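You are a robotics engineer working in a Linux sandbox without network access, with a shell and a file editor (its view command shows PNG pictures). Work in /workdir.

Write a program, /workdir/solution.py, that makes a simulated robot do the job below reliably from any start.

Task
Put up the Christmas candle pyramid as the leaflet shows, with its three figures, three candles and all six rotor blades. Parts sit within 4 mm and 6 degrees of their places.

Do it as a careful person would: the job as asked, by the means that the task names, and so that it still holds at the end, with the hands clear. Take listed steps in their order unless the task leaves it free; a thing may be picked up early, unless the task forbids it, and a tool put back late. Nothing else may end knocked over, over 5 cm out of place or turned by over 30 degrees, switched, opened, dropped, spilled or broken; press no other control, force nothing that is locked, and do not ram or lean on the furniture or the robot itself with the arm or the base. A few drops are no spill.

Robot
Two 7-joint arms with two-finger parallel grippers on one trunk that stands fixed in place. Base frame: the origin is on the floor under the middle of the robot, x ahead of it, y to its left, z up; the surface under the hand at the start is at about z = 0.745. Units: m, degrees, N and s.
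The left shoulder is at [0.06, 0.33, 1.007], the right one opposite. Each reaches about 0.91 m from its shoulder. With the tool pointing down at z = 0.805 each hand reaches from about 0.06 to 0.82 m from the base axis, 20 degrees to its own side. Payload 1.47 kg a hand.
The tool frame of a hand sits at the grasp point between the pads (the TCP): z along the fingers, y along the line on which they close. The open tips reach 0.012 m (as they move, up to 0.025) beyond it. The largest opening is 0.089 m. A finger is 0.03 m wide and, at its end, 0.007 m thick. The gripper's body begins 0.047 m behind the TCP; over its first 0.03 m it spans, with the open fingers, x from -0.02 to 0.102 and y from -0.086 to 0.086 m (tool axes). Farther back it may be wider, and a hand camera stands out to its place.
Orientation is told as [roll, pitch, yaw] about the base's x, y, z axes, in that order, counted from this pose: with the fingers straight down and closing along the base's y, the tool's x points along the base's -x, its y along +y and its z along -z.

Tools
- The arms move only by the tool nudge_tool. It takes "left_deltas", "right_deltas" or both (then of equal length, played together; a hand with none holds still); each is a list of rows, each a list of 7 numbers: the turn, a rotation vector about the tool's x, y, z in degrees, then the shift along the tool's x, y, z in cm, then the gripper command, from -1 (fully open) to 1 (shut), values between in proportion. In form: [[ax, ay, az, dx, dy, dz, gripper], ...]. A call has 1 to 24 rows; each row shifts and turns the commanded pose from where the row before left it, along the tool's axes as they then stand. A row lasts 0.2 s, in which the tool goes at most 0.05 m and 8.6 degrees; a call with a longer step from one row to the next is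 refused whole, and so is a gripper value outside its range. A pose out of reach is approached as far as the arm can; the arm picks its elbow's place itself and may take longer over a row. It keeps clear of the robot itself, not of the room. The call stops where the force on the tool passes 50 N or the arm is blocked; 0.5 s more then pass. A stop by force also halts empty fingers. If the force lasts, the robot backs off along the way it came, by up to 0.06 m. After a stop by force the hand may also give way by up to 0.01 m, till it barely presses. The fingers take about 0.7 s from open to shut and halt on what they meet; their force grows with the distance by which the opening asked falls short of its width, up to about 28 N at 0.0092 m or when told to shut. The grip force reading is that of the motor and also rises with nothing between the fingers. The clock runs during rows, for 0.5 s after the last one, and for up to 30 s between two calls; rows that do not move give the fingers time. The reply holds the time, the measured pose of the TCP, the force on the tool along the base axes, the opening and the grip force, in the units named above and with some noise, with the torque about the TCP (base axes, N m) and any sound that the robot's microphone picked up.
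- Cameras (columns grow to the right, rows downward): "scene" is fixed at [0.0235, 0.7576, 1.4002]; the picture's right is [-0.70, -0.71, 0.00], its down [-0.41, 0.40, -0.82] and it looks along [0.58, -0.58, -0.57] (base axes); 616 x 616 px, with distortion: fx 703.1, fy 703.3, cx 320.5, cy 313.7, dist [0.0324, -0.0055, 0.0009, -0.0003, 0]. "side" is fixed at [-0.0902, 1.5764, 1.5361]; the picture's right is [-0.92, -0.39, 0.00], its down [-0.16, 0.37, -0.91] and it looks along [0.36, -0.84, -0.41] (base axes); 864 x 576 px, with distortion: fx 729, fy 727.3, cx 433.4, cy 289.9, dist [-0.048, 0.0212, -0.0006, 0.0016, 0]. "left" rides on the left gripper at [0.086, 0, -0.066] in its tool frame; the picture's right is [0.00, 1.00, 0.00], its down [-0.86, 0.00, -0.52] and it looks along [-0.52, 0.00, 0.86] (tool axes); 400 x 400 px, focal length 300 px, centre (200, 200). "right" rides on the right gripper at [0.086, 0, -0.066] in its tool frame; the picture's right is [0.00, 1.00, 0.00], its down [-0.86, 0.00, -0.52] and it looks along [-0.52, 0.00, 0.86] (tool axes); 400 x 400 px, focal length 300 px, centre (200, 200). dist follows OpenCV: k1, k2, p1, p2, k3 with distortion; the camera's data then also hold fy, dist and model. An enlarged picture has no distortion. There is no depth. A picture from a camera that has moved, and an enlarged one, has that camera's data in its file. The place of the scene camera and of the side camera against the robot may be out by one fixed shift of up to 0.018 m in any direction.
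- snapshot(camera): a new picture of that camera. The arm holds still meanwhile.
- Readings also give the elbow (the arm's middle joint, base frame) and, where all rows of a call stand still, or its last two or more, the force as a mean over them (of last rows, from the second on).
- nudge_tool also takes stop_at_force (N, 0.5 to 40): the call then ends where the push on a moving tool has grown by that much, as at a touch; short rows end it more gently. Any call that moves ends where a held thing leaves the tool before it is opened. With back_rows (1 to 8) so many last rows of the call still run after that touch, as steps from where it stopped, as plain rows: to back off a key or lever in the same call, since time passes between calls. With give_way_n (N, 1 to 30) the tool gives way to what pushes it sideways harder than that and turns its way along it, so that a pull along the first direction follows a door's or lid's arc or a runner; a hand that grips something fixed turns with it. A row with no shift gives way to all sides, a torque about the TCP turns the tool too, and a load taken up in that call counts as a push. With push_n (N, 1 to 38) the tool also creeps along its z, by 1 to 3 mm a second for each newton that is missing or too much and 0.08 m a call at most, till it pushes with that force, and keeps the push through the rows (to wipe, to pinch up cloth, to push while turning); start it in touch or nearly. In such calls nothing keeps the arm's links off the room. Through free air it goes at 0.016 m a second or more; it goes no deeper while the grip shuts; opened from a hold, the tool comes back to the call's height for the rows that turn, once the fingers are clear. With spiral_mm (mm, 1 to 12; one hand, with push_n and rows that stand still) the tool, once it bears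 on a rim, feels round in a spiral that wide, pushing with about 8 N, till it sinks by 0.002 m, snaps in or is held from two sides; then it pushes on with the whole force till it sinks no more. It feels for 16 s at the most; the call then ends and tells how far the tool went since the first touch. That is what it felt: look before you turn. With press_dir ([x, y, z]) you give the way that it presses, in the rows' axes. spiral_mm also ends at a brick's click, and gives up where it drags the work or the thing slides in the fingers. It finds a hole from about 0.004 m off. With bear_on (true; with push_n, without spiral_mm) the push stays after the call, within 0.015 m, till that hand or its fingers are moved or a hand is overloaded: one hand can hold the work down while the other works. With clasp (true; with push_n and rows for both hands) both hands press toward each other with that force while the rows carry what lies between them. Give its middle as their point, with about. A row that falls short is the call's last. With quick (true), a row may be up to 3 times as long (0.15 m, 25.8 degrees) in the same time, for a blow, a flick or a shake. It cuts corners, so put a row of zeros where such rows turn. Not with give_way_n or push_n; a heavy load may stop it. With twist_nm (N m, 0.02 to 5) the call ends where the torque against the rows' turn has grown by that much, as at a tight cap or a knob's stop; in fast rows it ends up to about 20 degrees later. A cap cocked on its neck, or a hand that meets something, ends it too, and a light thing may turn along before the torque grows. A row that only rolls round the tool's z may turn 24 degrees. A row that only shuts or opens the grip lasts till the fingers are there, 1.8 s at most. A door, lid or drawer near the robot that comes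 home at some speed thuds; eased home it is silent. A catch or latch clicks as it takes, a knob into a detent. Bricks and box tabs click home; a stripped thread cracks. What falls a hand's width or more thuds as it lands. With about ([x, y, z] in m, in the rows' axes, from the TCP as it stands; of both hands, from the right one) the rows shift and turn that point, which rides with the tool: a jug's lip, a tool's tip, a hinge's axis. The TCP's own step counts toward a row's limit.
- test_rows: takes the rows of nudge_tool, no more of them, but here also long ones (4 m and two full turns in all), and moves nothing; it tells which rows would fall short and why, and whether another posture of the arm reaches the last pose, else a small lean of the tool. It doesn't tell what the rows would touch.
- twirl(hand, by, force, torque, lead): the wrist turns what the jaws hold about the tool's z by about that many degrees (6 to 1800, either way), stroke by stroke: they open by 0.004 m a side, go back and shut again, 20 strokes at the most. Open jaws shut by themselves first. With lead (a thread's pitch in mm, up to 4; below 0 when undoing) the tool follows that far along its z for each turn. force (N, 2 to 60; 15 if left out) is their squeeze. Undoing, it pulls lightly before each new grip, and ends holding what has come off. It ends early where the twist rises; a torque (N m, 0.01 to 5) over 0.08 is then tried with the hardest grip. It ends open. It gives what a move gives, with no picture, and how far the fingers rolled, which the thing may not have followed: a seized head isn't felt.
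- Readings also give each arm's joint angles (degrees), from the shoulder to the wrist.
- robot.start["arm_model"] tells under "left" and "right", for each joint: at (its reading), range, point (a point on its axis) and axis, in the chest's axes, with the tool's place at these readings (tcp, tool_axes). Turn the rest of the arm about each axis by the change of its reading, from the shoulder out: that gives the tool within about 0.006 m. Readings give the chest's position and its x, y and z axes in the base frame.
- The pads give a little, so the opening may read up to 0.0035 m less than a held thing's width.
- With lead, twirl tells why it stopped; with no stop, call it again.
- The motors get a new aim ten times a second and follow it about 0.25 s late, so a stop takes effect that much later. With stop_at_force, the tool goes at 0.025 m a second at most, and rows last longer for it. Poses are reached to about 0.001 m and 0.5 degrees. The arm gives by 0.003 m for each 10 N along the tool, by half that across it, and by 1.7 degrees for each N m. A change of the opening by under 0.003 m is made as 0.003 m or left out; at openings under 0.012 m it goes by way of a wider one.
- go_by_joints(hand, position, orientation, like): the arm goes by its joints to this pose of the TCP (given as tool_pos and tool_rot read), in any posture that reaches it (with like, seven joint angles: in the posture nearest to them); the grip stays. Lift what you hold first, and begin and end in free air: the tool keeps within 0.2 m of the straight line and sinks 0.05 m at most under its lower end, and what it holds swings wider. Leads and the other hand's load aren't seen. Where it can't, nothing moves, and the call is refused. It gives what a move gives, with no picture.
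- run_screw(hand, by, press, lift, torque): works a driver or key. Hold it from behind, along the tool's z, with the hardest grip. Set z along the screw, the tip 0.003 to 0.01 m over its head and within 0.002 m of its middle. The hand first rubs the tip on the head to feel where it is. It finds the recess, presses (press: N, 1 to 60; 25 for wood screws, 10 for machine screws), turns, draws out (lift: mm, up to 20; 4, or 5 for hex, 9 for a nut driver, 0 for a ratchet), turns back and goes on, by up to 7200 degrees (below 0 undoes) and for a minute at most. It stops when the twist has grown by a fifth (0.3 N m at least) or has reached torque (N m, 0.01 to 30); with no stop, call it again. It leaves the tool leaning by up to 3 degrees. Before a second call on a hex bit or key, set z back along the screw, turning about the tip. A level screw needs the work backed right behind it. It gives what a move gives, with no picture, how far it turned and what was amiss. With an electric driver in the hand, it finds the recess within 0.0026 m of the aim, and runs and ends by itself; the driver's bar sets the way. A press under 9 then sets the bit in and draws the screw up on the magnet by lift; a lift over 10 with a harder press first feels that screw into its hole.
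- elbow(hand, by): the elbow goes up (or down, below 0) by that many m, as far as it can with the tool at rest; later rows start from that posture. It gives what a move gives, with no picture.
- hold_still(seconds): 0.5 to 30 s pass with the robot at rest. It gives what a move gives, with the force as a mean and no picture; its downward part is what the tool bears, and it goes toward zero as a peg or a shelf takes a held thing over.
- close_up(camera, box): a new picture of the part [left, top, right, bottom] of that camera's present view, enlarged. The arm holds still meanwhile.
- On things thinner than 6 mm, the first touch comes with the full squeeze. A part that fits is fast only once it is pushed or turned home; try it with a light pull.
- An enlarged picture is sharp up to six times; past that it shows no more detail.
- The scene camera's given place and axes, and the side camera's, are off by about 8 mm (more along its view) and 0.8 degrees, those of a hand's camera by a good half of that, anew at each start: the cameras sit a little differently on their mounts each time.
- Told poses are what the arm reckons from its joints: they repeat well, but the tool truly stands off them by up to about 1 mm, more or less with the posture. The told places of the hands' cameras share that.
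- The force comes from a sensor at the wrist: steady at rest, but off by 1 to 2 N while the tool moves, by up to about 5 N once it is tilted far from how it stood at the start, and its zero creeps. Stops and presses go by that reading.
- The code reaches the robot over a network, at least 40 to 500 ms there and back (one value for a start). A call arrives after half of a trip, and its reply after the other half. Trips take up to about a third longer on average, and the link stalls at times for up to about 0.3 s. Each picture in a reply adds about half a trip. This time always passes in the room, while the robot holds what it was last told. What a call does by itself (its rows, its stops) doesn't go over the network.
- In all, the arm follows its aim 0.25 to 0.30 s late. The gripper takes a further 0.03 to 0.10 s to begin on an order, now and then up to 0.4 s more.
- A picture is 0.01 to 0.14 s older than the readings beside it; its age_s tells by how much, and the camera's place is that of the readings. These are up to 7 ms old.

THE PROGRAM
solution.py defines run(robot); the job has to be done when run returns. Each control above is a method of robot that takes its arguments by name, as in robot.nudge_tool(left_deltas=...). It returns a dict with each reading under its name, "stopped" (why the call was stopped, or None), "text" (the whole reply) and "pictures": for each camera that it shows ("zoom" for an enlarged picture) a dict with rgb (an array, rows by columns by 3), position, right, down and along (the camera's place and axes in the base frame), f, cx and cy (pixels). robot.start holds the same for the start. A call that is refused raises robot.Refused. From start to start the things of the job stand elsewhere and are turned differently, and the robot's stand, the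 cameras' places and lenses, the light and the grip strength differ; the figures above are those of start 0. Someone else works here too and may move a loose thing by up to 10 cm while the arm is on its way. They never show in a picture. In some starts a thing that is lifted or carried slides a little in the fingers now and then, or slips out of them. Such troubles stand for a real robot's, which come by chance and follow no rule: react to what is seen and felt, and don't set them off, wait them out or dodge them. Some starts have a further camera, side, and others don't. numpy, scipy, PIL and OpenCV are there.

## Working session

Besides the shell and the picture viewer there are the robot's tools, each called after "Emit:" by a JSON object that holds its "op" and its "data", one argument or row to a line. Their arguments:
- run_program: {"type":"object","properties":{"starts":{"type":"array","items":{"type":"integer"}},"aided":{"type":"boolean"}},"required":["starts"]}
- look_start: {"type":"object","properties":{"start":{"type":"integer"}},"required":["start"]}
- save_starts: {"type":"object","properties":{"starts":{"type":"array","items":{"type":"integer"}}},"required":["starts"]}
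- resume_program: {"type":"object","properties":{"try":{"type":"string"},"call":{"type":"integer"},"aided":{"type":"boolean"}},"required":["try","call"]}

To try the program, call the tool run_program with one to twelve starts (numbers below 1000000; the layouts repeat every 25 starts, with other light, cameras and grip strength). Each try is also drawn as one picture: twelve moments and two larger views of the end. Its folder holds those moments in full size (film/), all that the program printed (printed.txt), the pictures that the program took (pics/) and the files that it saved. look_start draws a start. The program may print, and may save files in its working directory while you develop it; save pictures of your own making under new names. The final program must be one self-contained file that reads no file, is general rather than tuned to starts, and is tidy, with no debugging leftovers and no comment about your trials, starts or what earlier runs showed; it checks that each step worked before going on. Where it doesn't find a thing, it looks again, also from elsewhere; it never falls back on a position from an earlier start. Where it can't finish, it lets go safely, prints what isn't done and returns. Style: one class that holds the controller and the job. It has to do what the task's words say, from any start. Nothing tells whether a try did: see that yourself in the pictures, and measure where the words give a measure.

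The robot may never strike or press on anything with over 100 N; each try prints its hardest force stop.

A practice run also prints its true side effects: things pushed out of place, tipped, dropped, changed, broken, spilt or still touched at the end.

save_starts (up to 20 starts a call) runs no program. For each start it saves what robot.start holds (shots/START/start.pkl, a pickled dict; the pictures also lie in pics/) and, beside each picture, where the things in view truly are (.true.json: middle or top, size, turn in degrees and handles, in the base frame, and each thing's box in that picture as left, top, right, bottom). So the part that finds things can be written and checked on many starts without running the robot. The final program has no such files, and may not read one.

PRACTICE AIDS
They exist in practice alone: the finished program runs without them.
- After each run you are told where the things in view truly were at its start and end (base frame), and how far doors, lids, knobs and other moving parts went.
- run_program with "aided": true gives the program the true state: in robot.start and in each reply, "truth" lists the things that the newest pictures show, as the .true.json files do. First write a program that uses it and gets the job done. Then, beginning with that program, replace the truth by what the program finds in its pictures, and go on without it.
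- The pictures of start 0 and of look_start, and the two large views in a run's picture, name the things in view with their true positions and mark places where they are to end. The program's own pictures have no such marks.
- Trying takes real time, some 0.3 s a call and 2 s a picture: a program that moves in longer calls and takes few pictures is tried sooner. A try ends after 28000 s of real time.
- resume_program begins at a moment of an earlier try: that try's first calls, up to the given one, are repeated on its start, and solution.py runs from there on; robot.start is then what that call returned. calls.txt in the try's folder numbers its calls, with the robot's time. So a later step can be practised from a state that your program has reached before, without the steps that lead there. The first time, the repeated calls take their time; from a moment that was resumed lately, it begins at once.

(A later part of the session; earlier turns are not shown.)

```bash
cd /workdir && cat src/d_find.py src/d_grip.py
```

```text
# ---------------------------------------------------------------- finding things

# Ranges of (redness, yellowness, brightness) against the table's wood, in logarithmic units.
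COLOURS = {
    "pale": [(-0.25, -0.055), (-0.12, 0.35), (-0.7, 9)], "dark": [(0.065, 0.25), (-0.25, 0.05), (-9, -0.1)],
    "red": [(0.2, 9), (-9, 0.15), (-9, 9)], "green": [(-9, -0.35), (-0.04, 0.3), (-9, 9)],
    "blue": [(-0.2, 0.0), (-0.55, -0.25), (-9, 0.1)], "white": [(-0.07, 0.03), (-0.25, -0.12), (0.05, 9)],
    "black": [(-0.12, 0.03), (-0.35, -0.12), (-9, 0.1)], "brass": [(-9, 0.1), (0.25, 9), (-9, 9)],
    "steel": [(-0.2, 0.1), (-0.4, 0.1), (-9, 9)]}
SIGHT_LINES = np.array([polar(np.sqrt(1 - z * z), 137.508 * i) + z * UP
                        for i, z in enumerate(np.linspace(-0.99, 0.99, 120))])
PROBES = 128
FIXTURES = ("plinth", "frame tray", "blade tray", "leaflet")
KIT = dict.fromkeys(FIXTURES, 1) | {"turntable": 1, "hub": 1, "yoke": 1, "blade": 6, "candle": 3, "fir": 2, "snowman": 1,
                                    "pillar": 3, "shaft": 1}
RODS = ("candle", "pillar", "shaft")
FIGURES = ("snowman", "fir")
# The merit from which a find counts as sure; small and pale things show less of themselves.
SURE = dict.fromkeys(KIT, 0.14) | {"yoke": 0.12, "candle": 0.09, "fir": 0.1, "snowman": 0.09, "pillar": 0.06, "shaft": 0.125}
# The share of its edges that pictures must confirm for a thing to be there.
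SEEN = 0.42
# The trays' racks: what they can hold, and where.
RACKS = [("frame tray", ("pillar", "shaft"), [shift(0.1003, y, 0.007) for y in np.linspace(-0.09, 0.09, 4)]),
         ("blade tray", ("candle", *FIGURES), [shift(-0.104, y, 0.0065) for y in np.linspace(-0.1035, 0.1035, 6)]),
         ("blade tray", ("blade",), [shift(x, y, 0.0207) @ turn("z", -90) @ turn("y", 3) @ turn("x", -3)
                                     for x, y in product((-0.034, 0.032, 0.098), (-0.014, 0.108))])]
# Turns after which a thing looks much the same, but is the other way round.
TWINS = {kind: shift(0, 0, 2 * height * MM) @ turn("x", 180)
         for kind, height in (("blade", 5.2), ("candle", 27), ("shaft", 56))}


def make_view(rgb, pose, f, centre, tool, gap):
    """A picture with its camera, and the fingers and their load that hide part of it."""
    return Record(rgb=rgb, tone=cv2.GaussianBlur(np.log(rgb.astype(np.float32) + 25), (0, 0), 0.7), pose=pose, f=f,
                  centre=centre, tool=tool, gap=gap, hand=[(FINGER, tool @ side) for side in finger_poses(gap)], load=[])


def tints(view):
    red, green, blue = np.moveaxis(view.tone, -1, 0)
    return np.dstack([red - green - 0.65 * (green - blue), green - blue, (red + green + blue) / 3])


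def table_tint(views):
    """The colour of the table's wood as a camera renders it."""
    values = np.vstack([tints(view)[::3, ::3].reshape(-1, 3) for view in views])
    return np.median(values[(np.abs(values[:, 0] - 0.07) < 0.1) & (np.abs(values[:, 1] - 0.27) < 0.17)], 0)


def blank(mask, view, points):
    """Clears the part of a mask that the points enclose."""
    points = points[apply(inverse(view.pose), points)[:, 2] > 0.01]
    if len(points):
        cv2.fillConvexPoly(mask, cv2.convexHull(project(view, points).astype(np.int32)), 0)


def study(view, wood):
    """Gives a view its maps: colours, edges by direction (coarse to fine), and what the hand leaves free."""
    tint = tints(view) - wood
    colours = [np.exp(-0.5 * np.sum(((tint - np.clip(tint, *np.transpose(ranges))) / [0.025, 0.05, 0.15]) ** 2, -1))
               for ranges in COLOURS.values()]
    right, down = (cv2.Sobel(view.tone, cv2.CV_32F, *order) / 4 for order in ((1, 0), (0, 1)))
    slopes = [norm(right * np.sin(angle) - down * np.cos(angle)) for angle in np.arange(8) * np.pi / 8]
    peak = cv2.dilate(np.max(slopes, 0), np.ones((3, 3), np.uint8)) + 1e-6
    edges = []
    for across, lengthwise in zip(slopes, np.roll(slopes, 4, 0)):
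        strength = np.maximum(across - 1.5 * lengthwise, 0) ** 2
        edges.append((strength / (strength + 0.06 ** 2) * (across / peak) ** 3).astype(np.float32))
    levels = []
    for width in (4, 2, 1):
        wide = [cv2.GaussianBlur(cv2.dilate(e, np.ones((2 * width - 1,) * 2, np.uint8)), (0, 0), 0.6 * width)
                for e in edges]
        levels.append([e - 0.6 * cv2.GaussianBlur(e, (0, 0), 3 + 3 * width) for e in wide])
    free = np.ones(view.rgb.shape[:2], np.uint8)
    knuckles = hand_balls(view.gap)[len(HAND_BALLS):].reshape(2, -1, 4)
    for (_, pose), balls in zip(view.hand, knuckles[::-1]):
        rims = (balls[:, None, :3] + 1.4 * balls[:, None, 3:] * SIGHT_LINES).reshape(-1, 3)
        for points in (apply(pose, FINGER_POINTS), apply(view.tool, rims)):
            blank(free, view, points)
    for shape, pose in view.load:
        blank(free, view, apply(pose, shape.skin))
    free = cv2.erode(free, np.ones((7, 7), np.uint8), borderValue=0)
    view.maps = Record(colours=np.float32(colours), edges=np.float32(levels), free=free)


def explain(view, thing):
    """Takes the edges and the face of a known thing out of the search for others."""
    if thing.kind == "leaflet":
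        blank(view.maps.free, view, apply(thing.pose, thing.shape.edges[:, 0]))
    points, ways = visible_edges(view, thing.shape, thing.pose, (), 3000)
    pixels = project(view, points)
    bins = heading(project(view, points + MM * ways) - pixels) / 22.5
    height, width = view.maps.free.shape
    for direction in range(8):
        x, y = np.round(pixels[np.abs((bins - direction + 4) % 8 - 4) < 1.4]).astype(int).T
        away = np.ones((height, width), np.uint8)
        away[y, x] = 0
        away = cv2.distanceTransform(away, cv2.DIST_L2, 3) - (3 if "tray" in thing.kind else 0)
        for level, reach in zip(view.maps.edges, (5, 3.5, 2.5)):
            level[direction][away < reach] = 0
    for colour in set(thing.shape.colours):
        pixels = project(view, apply(thing.pose, thing.shape.skin[thing.shape.colours == colour]))
        x, y = np.round(pixels[framed(view, pixels)]).astype(int).T
        face = np.zeros((height, width), np.uint8)
        face[y, x] = 1
        chances = view.maps.colours[list(COLOURS).index(colour)]
        np.minimum(chances, 1 - 0.65 * cv2.dilate(face, np.ones((7, 7), np.uint8)), chances, casting="unsafe")


def main_colour(shape):
    names, counts = np.unique(shape.colours, return_counts=True)
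    return names[np.argmax(counts)]


def probes(shape, lines):
    """Test points for each sight line: just outside the outline, on the faces, and on the edges (in pairs)."""
    if not hasattr(shape, "probes"):
        shape.probes = np.full((len(SIGHT_LINES), 4, PROBES, 3), np.nan, np.float32)
        shape.labels = np.full((len(SIGHT_LINES), 2, PROBES), list(COLOURS).index(main_colour(shape)))
    luck, alone = np.random.default_rng(0), [(shape, np.eye(4))]
    for line in np.unique(lines[np.isnan(shape.probes[lines, 0, 0, 0])]):
        way = SIGHT_LINES[line]
        eye, edges = shape.middle + 2 * way, shape.edges
        weight = norm(np.cross(edges[:, 1], way)) * ((edges[:, 2] @ way) * (edges[:, 3] @ way) <= 0)
        edges = edges[luck.choice(len(edges), 3 * PROBES, p=weight / weight.sum())]
        halo = edges[:, 0] + unit(np.cross(edges[:, 1], way)) * luck.choice([-5 * MM, 5 * MM], (len(edges), 1))
        halo = halo[~hidden(halo - 2 * shape.radius * unit(eye - halo), eye, alone)]
        edges = edges[~hidden(edges[:, 0], eye, alone)]
        faces = luck.choice(len(shape.skin), 6 * PROBES)
        faces = faces[luck.random(len(faces)) < shape.distance(shape.skin[faces] + 1.5 * MM * way) / (1.5 * MM) + 0.02]
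        faces = np.resize(faces[~hidden(shape.skin[faces], eye, alone)], PROBES)
        shape.probes[line] = [np.resize(points, (PROBES, 3))
                              for points in (halo, shape.skin[faces], edges[:, 0], edges[:, 0] + MM * edges[:, 1])]
        shape.labels[line, 1] = [list(COLOURS).index(colour) for colour in shape.colours[faces]]
    return shape.probes, shape.labels


def likeness(shape, poses, views, level):
    """How well the views show the shape at each of the poses, by its outline and its colours."""
    count = PROBES >> (2 - level)
    sums, seen = np.zeros((2, len(poses), 3))
    middles = apply(poses, shape.middle[None])[:, 0]
    for view in views:
        sights, (height, width) = view.pose[:3, 3] - middles, view.maps.free.shape
        shown = np.flatnonzero(framed(view, project(view, middles), -view.f * shape.radius / norm(sights)[:, None]))
        for batch in np.array_split(shown, len(shown) // 3000 + 1):
            lines = np.argmax(np.sum(poses[batch, :3, :3] * sights[batch, :, None], 1) @ SIGHT_LINES.T, 1)
            points, labels = probes(shape, lines)
            points = apply(np.float32(inverse(view.pose) @ poses[batch]), points[lines, :, :count].reshape(-1, 4 * count, 3))
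            x, y = (np.reshape(points[..., i] / points[..., 2] * float(view.f) + float(view.centre[i]), (-1, 4, count))
                    for i in (0, 1))
            way = (np.arctan2(y[:, 3] - y[:, 2], x[:, 3] - x[:, 2]) * (8 / np.pi) + 8.5).astype(np.int32) & 7
            spot = (np.clip(y[:, :3] + 0.5, 0, height - 1).astype(np.int32) * width
                    + np.clip(x[:, :3] + 0.5, 0, width - 1).astype(np.int32))
            free = view.maps.free.take(spot)
            values = np.hstack([view.maps.colours.take(labels[lines, :, :count] * (height * width) + spot[:, :2]),
                                view.maps.edges[level].take(way[:, None] * (height * width) + spot[:, 2:])])
            sums[batch] += np.mean(values * free, 2)
            seen[batch] += np.mean(free, 2)
    halo, colour, edge = (sums / (seen + [0.01, 0.25, 0.25])).T
    return (edge + 0.06) * (colour + 0.25) * (1 - 0.7 * halo)


def resting_turns(kind, count, luck):
    """Random ways in which a thing of that kind may stand or lie."""
    roll, pitch, lies = np.zeros(count), np.zeros(count), luck.random(count) < 0.6
    if kind == "blade":
        roll[lies] = luck.choice([-32, -32, -32, 148, 58, -122], lies.sum()) + luck.normal(0, 12, lies.sum())
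        pitch[lies] = luck.uniform(-8, 14, lies.sum())
    elif kind in FIGURES:
        pitch[lies] = luck.uniform(60, 115, lies.sum())
    elif kind in RODS:
        pitch[lies] = luck.normal(90, 6, lies.sum())
    elif kind not in FIXTURES:
        pitch[lies] = (135 if kind == "hub" else 25) * luck.random(lies.sum()) ** 3
    poses = np.tile(np.eye(4), (count, 1, 1))
    poses[:, :3, :3] = Rotation.from_euler("xyz", np.c_[roll, pitch, luck.uniform(0, 360, count)], degrees=True).as_matrix()
    return poses


def plausibility(kind, poses):
    """A factor that marks down the tilts at which a thing seldom comes to rest."""
    tilt = angle_between(poses[..., :3, 2], UP)
    if kind == "blade":
        return np.where(tilt < 100, 1.0, 0.8)
    lying = (kind in FIGURES + RODS) & (tilt > 58) & (tilt < 120)
    return np.where((tilt < 9) | lying, 1.0, 0.65)


def lowest(shape, poses):
    """How far above the table the shape's lowest point is at each pose."""
    if not hasattr(shape, "hull"):
        shape.hull = shape.skin[np.unique(np.argmax(shape.skin @ np.vstack([SIGHT_LINES, -UP]).T, 0))]
    return (poses[..., 2, :3] @ shape.hull.T).min(-1) + poses[..., 2, 3] - TABLE


def first_poses(kind, views, count, luck):
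    """Resting poses that put a point of the thing on a pixel of its colour, near an edge."""
    shape, poses = SHAPES[kind], resting_turns(kind, count, luck)
    colour = main_colour(shape)
    weights = []
    for view in views:
        chance = view.maps.colours[list(COLOURS).index(colour)] ** 3
        # A patch far larger than the thing gets no more guesses than a patch of its size.
        size = int(4 * shape.radius * view.f / (view.pose[2, 3] - TABLE))
        weights.append(chance * view.maps.free * np.clip(view.maps.edges[0].max(0), 0.01, 0.3)
                       / (0.05 + cv2.blur(chance, (size, size))))
    weights = np.array(weights, float) + 1e-9
    index, y, x = np.unravel_index(luck.choice(weights.size, count, p=weights.ravel() / weights.sum()), weights.shape)
    poses[:, 2, 3] = (kind not in FIXTURES) * 30 * MM * luck.random(count) ** 3 - lowest(shape, poses)
    points = apply(poses, luck.choice(shape.skin[shape.colours == colour], (count, 1)))[:, 0]
    for i, view in enumerate(views):
        mine, eye = index == i, view.pose[:3, 3]
        rays = np.c_[(np.c_[x[mine], y[mine]] - view.centre) / view.f, np.ones(mine.sum())] @ view.pose[:3, :3].T
        poses[mine, :3, 3] += eye + rays * (points[mine, 2:] - eye[2]) / np.minimum(rays[:, 2:], -0.05) - points[mine]
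    return poses


def candidates(kind, views, centre, reach, luck):
    """The likeliest poses of things of one kind within reach of a centre, bred from random guesses."""
    shape = SHAPES[kind]
    poses = first_poses(kind, views, 30000, luck)
    tilts = 0.0 if kind in FIXTURES else 1.0
    for scatter, level, kept, brood in ((8, 0, 400, 16), (5, 0, 200, 24), (3.5, 0, 120, 30), (2.5, 1, 80, 40),
                                        (1.8, 1, 50, 50), (1.2, 1, 40, 60), (0.8, 2, 30, 60), (0, 2, 30, 0)):
        middles = apply(poses, shape.middle[None])[:, 0]
        lift = lowest(shape, poses)
        near = np.flatnonzero((norm((middles - centre)[:, :2]) < reach) & (lift > -4 * MM) & (lift < 35 * MM))
        poses, middles = poses[near], middles[near]
        scores = likeness(shape, poses, views, level) * plausibility(kind, poses)
        order = np.argsort(-scores)[:40 * kept]
        niches = np.c_[middles[order, :2] / (8 * MM + 0.1 * shape.radius), 1.6 * poses[order, :3, 2]]
        if kind == "blade" or kind in FIXTURES:
            niches = np.c_[niches, 1.6 * poses[order, :2, 0]]
        best = order[np.sort(np.unique(np.round(niches), axis=0, return_index=True)[1])[:kept]]
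        if not brood or not len(best):
            return poses[best]
        parents, pivots = np.repeat(poses[best], brood, 0), np.repeat(middles[best], brood, 0)
        steps = luck.normal(0, scatter * MM, (len(parents), 6)) * luck.uniform(0.3, 1.2, (len(parents), 1))
        steps *= [1, 1, 0.2 + 0.6 * tilts, tilts, tilts, 1]
        turns = Rotation.from_rotvec(steps[:, 3:] * 1.5 / shape.radius).as_matrix()
        parents[:, :3, :3] = turns @ parents[:, :3, :3]
        parents[:, :3, 3] = (turns @ (parents[:, :3, 3] - pivots)[..., None])[..., 0] + pivots + steps[:, :3]
        poses = np.vstack([poses[best], parents])


def overlap(shape, pose, things):
    """The share of a shape's surface that lies on or inside other things."""
    points = apply(pose, shape.skin[::len(shape.skin) // 300 + 1])
    return np.mean(clearance(dots(points)[:, None], things, 0.01, table=False) < 1.0 * MM)


def appraise(kind, pose, views, known):
    """The thing that the views show near a guessed pose, with the merit of the find."""
    shape, tilts = SHAPES[kind], 0.2 if kind in FIXTURES else 4
    sights = [(view, shape, np.eye(4)) for view in views
              if framed(view, project(view, apply(pose, shape.middle)), -view.f * shape.radius / 0.4)]
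    pose, support = fit(sights, pose, (2, 2, 3, tilts, tilts, 3),
                        others=[(thing.shape, thing.pose) for thing in known if thing.kind not in FIXTURES])
    return Record(kind=kind, shape=shape, pose=pose, parent=None, seat=None, failures=0, moves=0,
                  merit=support * likeness(shape, pose[None], views, 2)[0] * plausibility(kind, pose))


def detect(kind, views, centre, reach, known, count, luck):
    """About count things of one kind that the views show apart from the known ones, the clearest first."""
    shape, found, tried = SHAPES[kind], [], []
    for pose in candidates(kind, views, centre, reach, luck):
        if len(tried) < 3 + 2 * count and overlap(shape, pose, known + tried) < 0.45:
            tried.append(appraise(kind, pose, views, known))
    tried.sort(key=lambda thing: -thing.merit)
    if kind in TWINS:
        tried += [appraise(kind, thing.pose @ TWINS[kind], views, known) for thing in tried[:count + 1]]
    for thing in sorted(tried, key=lambda thing: -thing.merit):
        if overlap(shape, thing.pose, known + found) < 0.45 and lowest(shape, thing.pose) > -5 * MM:
            found.append(thing)
    return found


def in_racks(wanted, views, known):
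    """Things of the wanted kinds that the views show in the racks of the known trays, the clearest first."""
    found = []
    for (holder, kinds, places), tray_seen in product(RACKS, known):
        for kind, place in product([kind for kind in kinds if kind in wanted], places if tray_seen.kind == holder else ()):
            thing = appraise(kind, tray_seen.pose @ place, views, known)
            off = inverse(tray_seen.pose @ place) @ thing.pose
            if thing.merit > 0.6 * SURE[kind] and norm(off[:3, 3]) < 6 * MM and angle_between(off[:3, 2], UP) < 8:
                found.append(thing)
    return sorted(found, key=lambda thing: -thing.merit)


# ---------------------------------------------------------------- grips and seats

ORDER = (("turntable",), FIGURES, ("candle",), ("pillar",), ("shaft",), ("yoke",), ("hub",), ("blade",))


def seating(holder, places, depth, free=None):
    """What takes a part, its places there, and the heights above them at which it enters and is free (mm)."""
    return Record(holder=holder, places=places, depth=depth * MM, free=(free or depth) * MM)


SEATS = {"turntable": seating("plinth", around(0, 18, 1), 9),
         **dict.fromkeys(FIGURES, seating("turntable", around(32, 3, 3), 8)),
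         "candle": seating("plinth", around(77, 18, 3), 13), "pillar": seating("plinth", around(66, 6, 3, 60), 10),
         "shaft": seating("turntable", around(0, 14, 1), 20), "yoke": seating("plinth", around(0, 123, 1, 60), 10, 33),
         "hub": seating("shaft", around(0, 112.2, 1), 11), "blade": seating("hub", around(18, 14, 6), 11)}
# How far each holder may be from where it was last seen (mm along, and degrees about, x, y and z).
PLAY = {"plinth": (2, 2, 1.5, 0.3, 0.3, 1), "turntable": (2, 2, 1.5, 0.5, 0.5, 5), "shaft": (2, 2, 1.5, 1, 1, 1),
        "hub": (2, 2, 1.5, 3, 3, 5)}
LYING = {**dict.fromkeys(FIGURES, turn("y", 94)), **dict.fromkeys(RODS, turn("y", 90)), "blade": turn("y", 10) @ turn("x", -32)}
KEYED = ("yoke", "blade")
TIP = tip_depth(0.014)
BACK_OFF = shift(0, 0, -0.045)
LIFT = 0.03
SLACK = 4 * MM


def rod_grips(low, high, width):
    """Grips across a round part, with the pads on its band from low to high (mm)."""
    band, grips = np.linspace(low, high, 30)[:, None] * MM * UP, []
    for pitch, depth, aside in product(range(-60, 91, 15), (3.5, 5.5, 9, 14), (-12.5, -6.5, 0, 6.5, 12.5)):
        pose = shift(*band.mean(0)) @ leaning(0, pitch) @ shift(aside * MM, 0, depth * MM - TIP)
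        local = apply(inverse(pose), band) / MM
        inset = np.minimum(14.6 - np.abs(local[:, 0]), TIP / MM - 1 - local[:, 2])
        if inset.max() > (2.4 if high - low < 5 else 1.9):
            cost = 2 / min(inset.max(), 7) + 3 / (4 + (high - low) * np.mean(inset > 0)) + 0.01 * abs(aside)
            grips.append(Record(pose=pose, width=width * MM, cost=cost + ((pitch - 25) / 65) ** 2, exact=True))
    return grips


def bar_grips(first, last, height, width, places, floors, roll=0):
    """Grips with the pads' lower corners on the sides of a bar that runs along x (mm).

    A rolled grip holds the bar by its edges, which is good enough only for moving it aside.
    """
    face = MM * np.array(list(product(np.arange(first, last), [0], np.arange(0.5, height))))
    rolled = shift(0, 0, height / 2 * MM) @ turn("x", roll) @ shift(0, 0, -height / 2 * MM)
    across, grips = np.abs(rolled[1, 1:3]) @ [width, height] * MM, []
    for azimuth, pitch, x, z in product((0, 180), (-25, -15, 5, 15, 25, 35, 45, 55), places, floors):
        pose = shift(x * MM, 0, z * MM) @ leaning(azimuth, pitch) @ shift(np.sign(pitch) * 16 * MM, 0, -TIP)
        local = apply(inverse(pose), face)
        area = np.sum((np.abs(local[:, 0]) < 14.6 * MM) & (local[:, 2] < TIP - MM))
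        if area > 30:
            grips.append(Record(pose=rolled @ pose, width=across, exact=not roll,
                                cost=60 / area + ((pitch - 30) / 60) ** 2 + bool(roll)))
    return grips


def usable(kind, grips):
    """The grips in which only the pads touch the part."""
    part = [Record(shape=SHAPES[kind], pose=np.eye(4))]
    balls = carried(np.array([grip.pose for grip in grips]), whole_hand(grips[0].width + 3 * MM))
    return [grip for grip, gap in zip(grips, clearance(balls, part, table=False)) if gap > 1.1 * MM]


GRIPS = {kind: [grip for grips in sorts for grip in usable(kind, grips)] for kind, sorts in {
    "turntable": [rod_grips(17, 33, 22)], "fir": [rod_grips(15.5, 17.5, 26.2), rod_grips(28, 30, 23.4)],
    "snowman": [rod_grips(17, 25, 23), rod_grips(37, 47.5, 18)], "candle": [rod_grips(28, 50, 14)],
    "pillar": [rod_grips(97, 117, 14)], "shaft": [rod_grips(89, 111, 10)], "hub": [rod_grips(29.5, 37.5, 15.8)],
    "yoke": [bar_grips(15, 55, 8, 15.6, (22, 28, 34, 40, 46), (1.5,))],
    "blade": [bar_grips(-4, 23, 10.3, 8.8, range(-4, 23, 3), (-2, 1.5, 4)),
              *[bar_grips(-4, 23, 10.3, 8.8, (-4, 2, 8, 14, 20), (-1, 2), roll) for roll in (-30, 30, 60)]]}.items()}


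def spins(kind):
    """Turns about a part's own axis after which it looks, or serves, the same."""
    return np.array(around(0, 0, {"blade": 1, "yoke": 3}.get(kind, 24)))


def levelled(kind, pose):
    """The pose; that of a round part is spun about its axis until its y is level."""
    return pose @ turn("z", heading(pose[2, :2])) if kind not in KEYED and abs(pose[2, 2]) < 0.95 else pose


def tilt(pose):
    return angle_between(pose[:3, 2], UP)


def twist(a, b):
    """The turn from one pose to another, as a rotation vector in the first one's axes."""
    return Rotation.from_matrix(a[:3, :3].T @ b[..., :3, :3]).as_rotvec()


def squeeze(gaps):
    """A cost for passing things this closely; infinite where it would mean touching them."""
    return np.where(gaps > MM, 1.5 * np.exp(-np.maximum(gaps - MM, 0) / (3 * MM)), np.inf)
```

```bash
cd /workdir && sed -n 1,420p src/e_job.py
```

```text
# ---------------------------------------------------------------- the controller and the job

class Setback(Exception):
    """A step failed in a way that a fresh look and another try may mend."""


class PyramidBuilder:
    def __init__(self, robot):
        self.robot = robot
        self.state = robot.start
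        self.arms = {hand: arm_chain(robot.start, hand) for hand in HANDS}
        self.aim = {hand: self.tool(hand) for hand in HANDS}
        self.opening = dict.fromkeys(HANDS, WIDEST)
        self.held = dict.fromkeys(HANDS)
        self.parked = dict.fromkeys(HANDS, False)
        self.mount_error = dict.fromkeys(HANDS, np.eye(4))
        self.wood = {}
        self.things = []
        self.clues = []
        self.busy_with = None
        self.vain_searches = 0
        self.luck = np.random.default_rng(0)
        scene = robot.start["pictures"]["scene"]
        eye, sight = np.array(scene["position"]), np.array(scene["along"])
        self.bench = turn("z", heading(eye + sight * (TABLE - eye[2]) / sight[2])) @ shift(0.65, 0, TABLE)

    # ------------------------------------------------------------ readings

    def tool(self, hand):
        pose = shift(*self.state[hand + "_tool_pos"])
        pose[:3, :3] = Rotation.from_euler("xyz", self.state[hand + "_tool_rot"], degrees=True).as_matrix()
        return pose @ TOOL_DOWN

    def joints(self, hand):
        return np.radians(self.state[hand + "_joint angles"])

    def gap(self, hand):
        return self.state[hand + "_finger_gap"]

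    def force(self, hand):
        return np.array(self.state[hand + "_ft_force"])

    def load_pose(self, hand):
        return self.tool(hand) @ self.held[hand].in_hand

    # ------------------------------------------------------------ what is where

    def all_of(self, *kinds):
        return [thing for thing in self.things if thing.kind in kinds]

    def obstacles(self, *but):
        return [thing for thing in self.things if all(thing is not other for other in (*self.held.values(), *but))]

    def surroundings(self, *but):
        return [(thing.shape, thing.pose) for thing in self.obstacles(*but)]

    def children(self, parent):
        return [thing for thing in self.things if thing.parent is parent]

    def family(self, thing):
        return [thing] + [member for child in self.children(thing) for member in self.family(child)]

    def relocate(self, thing, pose):
        """Notes a thing's new pose; what is mounted on it goes along."""
        change = pose @ inverse(thing.pose)
        for member in self.family(thing):
            member.pose = change @ member.pose

    def lose(self, thing):
        """Drops a thing from the stock, keeping its last place as a clue for the search."""
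        self.clues.append(apply(thing.pose, thing.shape.middle))
        family = self.family(thing)
        self.things = [other for other in self.things if all(other is not member for member in family)]

    def missing(self):
        return [kind for kind, count in KIT.items() if len(self.all_of(kind)) < count]

    def to_do(self, kind):
        return KIT[kind] - sum(thing.parent is not None for thing in self.all_of(kind))

    def due(self):
        """The kinds of the first step of the leaflet that is not done."""
        return next((kinds for kinds in ORDER if any(map(self.to_do, kinds))), ())

    def free_seats(self, kind):
        """What takes a part of this kind, and the open places on it."""
        holder = self.all_of(SEATS[kind].holder)[0]
        taken = [child.seat for child in self.children(holder)]
        return holder, [seat for seat in SEATS[kind].places if not any(np.allclose(seat, other) for other in taken)]

    def note_if_seated(self, thing):
        """Counts a thing as done if it sits in an open place."""
        if thing.kind in SEATS and self.all_of(SEATS[thing.kind].holder):
            holder, seats = self.free_seats(thing.kind)
            for seat in seats if holder.parent or holder.kind == "plinth" else ():
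                off = inverse(holder.pose @ seat) @ thing.pose
                askew = np.degrees(norm(twist(off, spins(thing.kind))).min()) if thing.kind in KEYED else tilt(off)
                if norm(off[:3, 3]) < 3 * MM and askew < (9 if thing.kind in ("hub", "blade") else 5):
                    thing.parent, thing.seat = holder, seat
                    if thing.kind not in ("hub", "blade"):
                        thing.pose = holder.pose @ seat @ turn("z", heading(off[:2, 0]))
        return thing.parent is not None

    # ------------------------------------------------------------ moving

    def nudge(self, hand, rows, **options):
        grip = float(np.clip(1 - 2 * self.opening[hand] / WIDEST, -1, 1))
        self.state = self.robot.nudge_tool(**{hand + "_deltas": [[*map(float, row), grip] for row in rows]}, **options)

    def check_load(self, hand):
        load = self.held[hand]
        if load and self.gap(hand) < 0.5 * load.width:
            load.pose, self.held[hand] = self.load_pose(hand), None
            self.lose(load)
            raise Setback(f"the {load.kind} slipped out of the fingers")

    def set_jaws(self, hand, opening):
        self.opening[hand] = opening
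        self.nudge(hand, np.zeros((1, 6)))

    def glide(self, hand, goal, step=10 * MM, touch=None):
        """Moves the tool along a straight line; False if something stopped it."""
        start, self.parked[hand] = self.aim[hand], False
        way, spin = (inverse(start) @ goal)[:3, 3], twist(start, goal)
        count = int(max(norm(way) / step, np.degrees(norm(spin)) / 4)) + 1
        rows = [np.r_[np.degrees(spin), 100 * Rotation.from_rotvec(-spin * i / count).apply(way)] / count
                for i in range(count)]
        for first in range(0, count, 24):
            self.nudge(hand, rows[first:first + 24], **({"stop_at_force": touch} if touch else {}))
            if self.state["stopped"]:
                break
        share = (inverse(start) @ self.tool(hand))[:3, 3] @ way / max(way @ way, 1e-9) if self.state["stopped"] else 1
        self.aim[hand] = start @ screw(np.r_[way * share, spin * np.clip(share, 0, 1)])
        if norm((self.aim[hand] - self.tool(hand))[:3, 3]) > 4 * MM:
            self.aim[hand] = self.tool(hand)
        self.check_load(hand)
        return not self.state["stopped"]

    def slide(self, hand, way, step=10 * MM, touch=None):
        return self.glide(hand, shift(*way) @ self.aim[hand], step, touch)

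    def swing(self, hand, joints):
        pose, self.parked[hand] = forward(self.arms[hand], joints[None])[0][0], False
        angles = Rotation.from_matrix((pose @ TOOL_DOWN)[:3, :3]).as_euler("xyz", degrees=True)
        try:
            self.state = self.robot.go_by_joints(hand=hand, position=pose[:3, 3].tolist(), orientation=angles.tolist(),
                                                 like=np.degrees(joints).tolist())
        except self.robot.Refused as refusal:
            raise Setback(f"the {hand} arm could not take its way") from refusal
        self.aim[hand] = self.tool(hand) if self.state["stopped"] else pose
        self.check_load(hand)
        if self.state["stopped"]:
            raise Setback(f"the {hand} arm was stopped on its way")

    def arm_balls(self, hand, joints):
        """Balls round an arm, its fingers and what it holds, for rows of joint angles."""
        balls, load = whole_hand(self.gap(hand)), self.held[hand]
        if load:
            balls = np.vstack([balls, dots(apply(load.in_hand, thinned(load.shape.skin, 5 * MM)))])
        return np.hstack([carried(forward(self.arms[hand], joints)[0], balls), link_balls(self.arms[hand], joints)])

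    def room(self, hand, joints):
        """How far the arm stays from everything else, for rows of joint angles."""
        other = HANDS[hand == "left"]
        mine = self.arm_balls(hand, joints)
        theirs = self.arm_balls(other, self.joints(other)[None])[0]
        big, theirs = mine[:, mine[0, :, 3] > 15 * MM], theirs[theirs[:, 3] > 15 * MM]
        apart = norm(big[:, :, None, :3] - theirs[:, :3]) - big[:, :, None, 3] - theirs[:, 3]
        return np.minimum(clearance(mine, self.obstacles()), apart.min((1, 2)) - 0.04)

    def is_free(self, hand, path, margin):
        """Whether a run of postures keeps the margin, or gains on it from ends that have less."""
        room, tools = self.room(hand, path), forward(self.arms[hand], path)[0][:, :3, 3]
        return np.all(room >= np.min([np.full(len(path), margin), room[0] - 2 * MM + 0.1 * norm(tools - tools[0]),
                                      room[-1] - 2 * MM + 0.1 * norm(tools - tools[-1])], 0))

    def raised(self, hand, joints, height):
        """A posture like this one with the tool at least that high, drawn in if need be."""
        pose = forward(self.arms[hand], joints[None])[0][0]
        rise = height - pose[2, 3]
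        if rise < 5 * MM:
            return joints
        inward = polar(1, heading(self.arms[hand].points[0] - pose[:3, 3]))
        poses = [shift(*(rise * UP + back * inward)) @ pose for back in (0, 0.03, 0.08, -0.05)]
        found, strain = solve(self.arms[hand], np.array(poses), joints)
        return found[np.argmax(np.isfinite(strain))] if np.isfinite(strain).any() else joints

    def route(self, hand, goal):
        """The lowest free way by the joints to the goal posture, as a list of postures, or None."""
        start = self.joints(hand)
        floor = forward(self.arms[hand], np.array([start, goal]))[0][:, 2, 3].min()
        for rise in (0, 0.03, 0.06, 0.09, 0.13, 0.18, 0.24, 0.32):
            stops = [start, self.raised(hand, start, floor + rise), self.raised(hand, goal, floor + rise), goal]
            stops = [start] + [b for a, b in zip(stops, stops[1:]) if np.abs(b - a).max() > 1e-6]
            path = np.vstack([start] + [np.linspace(a, b, 3 + int(np.abs(b - a).max() / 0.02))
                                        for a, b in zip(stops, stops[1:])])
            if self.is_free(hand, path, 0.025):
                return stops
        return None

    def travel(self, hand, goal):
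        """Goes to a posture in short hops; False, without moving, if no way is free."""
        stops = self.route(hand, goal)
        if stops is None:
            return False
        for a, b in zip(stops, stops[1:]):
            hops = int(np.max(np.abs(b - a) / np.radians([30, 30, 30, 40, 50, 40, 60]))) + 1
            for joints in np.linspace(a, b, hops + 1)[1:]:
                self.swing(hand, joints)
        return True

    def go_to(self, hand, poses):
        """Goes to the first of the poses to which there is a free way; False if there is none."""
        joints, strain = solve(self.arms[hand], np.array(poses))
        joints = joints[np.isfinite(strain)]
        free = joints[self.room(hand, joints) > 0.015] if len(joints) else []
        return any(self.travel(hand, goal) for goal in free[:4])

    def move(self, hand, pose):
        """Goes to a pose: straight if it is near and the line is free, else by the joints."""
        tool = self.tool(hand)
        step = np.r_[(inverse(tool) @ pose)[:3, 3], twist(tool, pose)]
        if norm(step[:3]) < 0.15 and norm(step[3:]) < 0.55:
            line = [tool @ screw(step * share) for share in np.linspace(0, 1, 5 + int(norm(step[:3]) / (6 * MM)))]
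            path, strain = solve(self.arms[hand], np.array(line), self.joints(hand))
            if np.isfinite(strain).all() and self.is_free(hand, path, 6 * MM):
                if not self.glide(hand, pose, 15 * MM):
                    raise Setback(f"the {hand} arm was stopped on its way")
                return
        joints, strain = solve(self.arms[hand], pose)
        if not (np.isfinite(strain[0]) and self.travel(hand, joints[0])):
            raise Setback(f"the {hand} arm found no free way")

    def park(self, hand):
        shoulder = self.arms[hand].points[0]
        outward = np.sign(shoulder[1])
        self.parked[hand] = self.parked[hand] or self.go_to(hand, [
            shift(*(shoulder + polar(0.38, outward * side) + 0.1 * UP)) @ leaning(outward * side, 15)
            for side in (25, 40, 10)])

    def clear_for(self, hand):
        self.park(HANDS[hand == "left"])

    # ------------------------------------------------------------ looking

    def camera(self, hand, tool):
        return Record(pose=tool @ inverse(self.mount_error[hand]) @ CAMERA, f=300, centre=200)

    def picture(self, hand, points=None):
        """A view from a hand's camera, enlarged on the given points if there are any."""
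        tool = self.tool(hand)
        if points is None:
            shot = self.robot.snapshot(camera=hand)["pictures"][hand]
        else:
            pixels = np.clip(project(self.camera(hand, tool), points), 0, 400)
            size = int(np.clip(np.ptp(pixels, axis=0).max() + 24, 68, 400))
            left, top = np.clip((pixels.min(0) + pixels.max(0) - size) / 2, 0, 400 - size).astype(int).tolist()
            shot = self.robot.close_up(camera=hand, box=[left, top, left + size, top + size])["pictures"]["zoom"]
        told = shift(*shot["position"])
        told[:3, :3] = Rotation.from_matrix(np.transpose([shot["right"], shot["down"], shot["along"]])).as_matrix()
        view = make_view(np.asarray(shot["rgb"]), tool @ inverse(self.mount_error[hand]) @ inverse(tool) @ told,
                         shot["f"], np.array([shot["cx"], shot["cy"]]) - 0.5, tool, self.gap(hand))
        view.side = hand
        if self.held[hand]:
            view.load = [(self.held[hand].shape, self.load_pose(hand))]
        return view

    def calibrate(self, hand):
        """Finds how the camera really sits on its mount, from pictures of the hand's own fingers."""
        self.mount_error[hand], sights = np.eye(4), []
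        for opening in (WIDEST, 0.03):
            self.set_jaws(hand, opening)
            self.nudge(hand, np.zeros((2, 6)))
            for pose in finger_poses(self.gap(hand)):
                corners = MM * np.array(list(product((-19, 19), (-40, 3), (-2, 14))))
                view = self.picture(hand, apply(self.tool(hand) @ pose, corners))
                view.pose, view.hand = inverse(view.tool) @ view.pose, []
                sights.append((view, FINGER, pose))
        return mount_error(sights)

    def viewpoints(self, hand, target, distance, slant, side):
        """Tool poses from which the camera shows the target clear of the fingers, the handiest first."""
        natural = heading(target - self.arms[hand].points[0])
        sight = apply(CAMERA, distance * unit(np.array([0, -0.2, 1])))
        return [shift(*target) @ leaning(natural + side + more_side, 32 + slant + more_slant) @ shift(*-sight)
                for more_slant, more_side in sorted(product((0, -10, 10, -20, 20, -30), (0, 25, -25, 50, -50)),
                                                    key=lambda change: 2 * abs(change[0]) + abs(change[1]))]

    def survey(self, shots):
        """Wide views, each of a (target, distance, slant, side), taken by the hand that is handiest."""
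        first, second = sorted(HANDS, key=self.parked.get)
        turns = [(hand, np.inf) for hand in HANDS if self.held[hand]] or [(first, 0.1), (second, np.inf), (first, np.inf)]
        views, left_over = [], dict(enumerate(shots))
        for hand, across in turns:
            mine = [i for i, shot in left_over.items() if -shot[0][1] * np.sign(self.arms[hand].points[0, 1]) < across]
            if mine and not self.held[hand]:
                self.clear_for(hand)
                self.set_jaws(hand, 0.006)
            while mine:
                nearest = mine.pop(np.argmin([norm(shots[i][0] - self.tool(hand)[:3, 3]) for i in mine]))
                if self.go_to(hand, self.viewpoints(hand, *shots[nearest])):
                    views.append(self.picture(hand))
                    del left_over[nearest]
        return views

    def prepare(self, views, *but):
        """Readies views for a search, with the known things taken out of them."""
        for view in views:
            if view.side not in self.wood:
                self.wood[view.side] = table_tint([other for other in views if other.side == view.side])
            study(view, self.wood[view.side])
            for thing in self.obstacles(*but):
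                explain(view, thing)
        return views

    def enter(self, thing, views):
        """Adds a find to the stock, unless it is one too many or clashes with a known thing."""
        if thing.kind in self.missing() and overlap(thing.shape, thing.pose, self.obstacles()) < 0.45:
            self.things.append(thing)
            self.note_if_seated(thing)
            for view in views:
                explain(view, thing)

    def confirm(self, guess):
        """The thing as two close views show it, or None if it is not there."""
        middle = apply(guess.pose, guess.shape.middle)
        views = self.prepare(self.survey([(middle, 0.16 + guess.shape.radius, 20, side) for side in (35, -35)]))
        if not views:
            return None
        found = [appraise(guess.kind, guess.pose, views, self.obstacles()),
                 *detect(guess.kind, views, middle, 0.04, self.obstacles(), 1, self.luck)]
        best = max(found, key=lambda thing: thing.merit)
        return best if best.merit > 0.85 * SURE[guess.kind] else None

    def recognise(self, kinds, views, centre, reach):
        """Adds the missing things of these kinds that the views show; doubtful ones get a closer look."""
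        for doubts, kind in product((0, 0, 3), kinds):
            count = KIT[kind] - len(self.all_of(kind))
            for guess in detect(kind, views, centre, reach, self.obstacles(), count, self.luck) if count and views else ():
                if guess.merit > SURE[kind]:
                    self.enter(guess, views)
                elif (doubts and guess.merit > 0.3 * SURE[kind] and kind in self.missing()
                      and overlap(guess.shape, guess.pose, self.obstacles()) < 0.45):
                    doubts -= 1
                    for thing in filter(None, [self.confirm(guess)]):
                        self.enter(thing, views)

    def take_stock(self):
        """Looks over the whole bench for whatever is not accounted for."""
        jitter = self.luck.uniform(-0.06, 0.06, 2) * bool(self.things)
        spots = [apply(self.bench, np.r_[jitter + spot, 0])
                 for spot in product((-0.15, 0.12), (-0.44, -0.25, -0.06, 0.13, 0.32))]
        views = self.prepare(self.survey([(spot, 0.42, 0, 0) for spot in spots]))
        self.recognise(FIXTURES, views, self.bench[:3, 3], 0.65)
        shots = [(apply(holder.pose, np.array([0.08, 0, 0.04])), 0.3, 30, side)
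                 for holder in self.all_of("frame tray") for side in (30, -30)]
        shots += [(apply(holder.pose, np.array([x, y, 0.02])), 0.3, 20, side) for holder in self.all_of("blade tray")
                  for x, y, side in ((-0.13, 0.1, -50), (-0.13, -0.1, 50), (0.1, 0, 0))]
        views += self.prepare(self.survey(shots))
        for thing in in_racks(self.missing(), views, self.obstacles()):
            self.enter(thing, views)
        self.recognise(KIT, views, self.bench[:3, 3], 0.65)

    def search(self):
        """Looks for what is missing: round the last clue if there is one, else everywhere."""
        if self.clues:
            spot = np.r_[self.clues.pop()[:2], TABLE + 0.01]
            views = self.prepare(self.survey([(spot, 0.36, 15, side) for side in (45, 0, -45)]))
            for thing in in_racks(self.missing(), views, self.obstacles()):
                self.enter(thing, views)
            self.recognise(KIT, views, spot, 0.25)
        else:
            self.take_stock()
            self.vain_searches += bool(self.missing())

    def find_plinth(self):
        """Looks where the plinth stands now; what is on it has gone along."""
        plinth = self.all_of("plinth")[0]
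        family, middle = self.family(plinth), plinth.pose[:3, 3]
        views = self.prepare(self.survey([(middle, 0.42, 15, side) for side in (35, -35)]), *family)
        found = detect("plinth", views, middle, 0.15, self.obstacles(*family), 1, self.luck) if views else []
        if found and found[0].merit > 0.5 * SURE["plinth"]:
            poses = found[0].pose @ np.array(around(0, 0, 3))
            self.relocate(plinth, poses[np.argmin(norm(twist(plinth.pose, poses)))])

    def outlook(self, hand, base, points, seen, unlike, pitches=(0,)):
        """A tool pose near base that shows the points well, and from another side than the pose unlike does."""
        middle, across = points.mean(0), unit(base[:3, 1] * [1, 1, 0])
        changes = np.array(list(product((-0.035, 0, 0.035), (-0.045, -0.022, 0, 0.022, 0.045), (0, 0.03), pitches)))
        poses = np.array([shift(*(middle + a * np.cross(across, UP) + b * across + c * UP))
                          @ screw(np.r_[0, 0, 0, np.radians(pitch) * across]) @ shift(*-middle) @ base
                          for a, b, c, pitch in changes])
        joints, strain = solve(self.arms[hand], poses)
        good = np.flatnonzero(np.isfinite(strain))
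        good = good[self.room(hand, joints[good]) > 8 * MM] if len(good) else good
        if not len(good):
            raise Setback("there is no place to look from")
        mine = [(FINGER, pose) for pose in finger_poses(self.gap(hand))]
        mine += [(load.shape, load.in_hand) for load in [self.held[hand]] if load]
        others = [other for other in self.surroundings(*seen) if other[0].radius < 0.1]
        other_sight, worth = unit(self.camera(hand, unlike).pose[:3, 3] - middle), []
        for pose, change in zip(poses[good], changes[good]):
            camera = self.camera(hand, pose)
            sight = unit(camera.pose[:3, 3] - middle)
            shown = np.all(np.abs(project(camera, points) - [200, 175]) < [185, 160], 1)
            shown &= ~hidden(points, camera.pose[:3, 3], others + [(shape, pose @ place) for shape, place in mine])
            worth.append(shown.mean() + min(angle_between(sight, other_sight), 18) / 30 + min(sight[2], 0.7)
                         - 4 * norm(change[:3]) - 0.004 * abs(change[3]))
        return poses[good[np.argmax(worth)]]

    def locate(self, thing, views, spread, members=(), angles=(0,)):
        """Fits a thing, with these of its parts, to the views; tells the share of its edges that they confirm."""
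        sights = [(view, member.shape, inverse(thing.pose) @ member.pose) for member in (thing, *members) for view in views]
        others = self.surroundings(*(self.family(thing) if len(angles) > 1 else [thing]))
        fits = [(*fit(sights, thing.pose @ turn("z", angle), spread, others=others), angle) for angle in angles]
        pose, support, _ = max(fits, key=lambda result: result[1] - abs(result[2]) / 3000)
        if support > SEEN:
            self.relocate(thing, pose)
```

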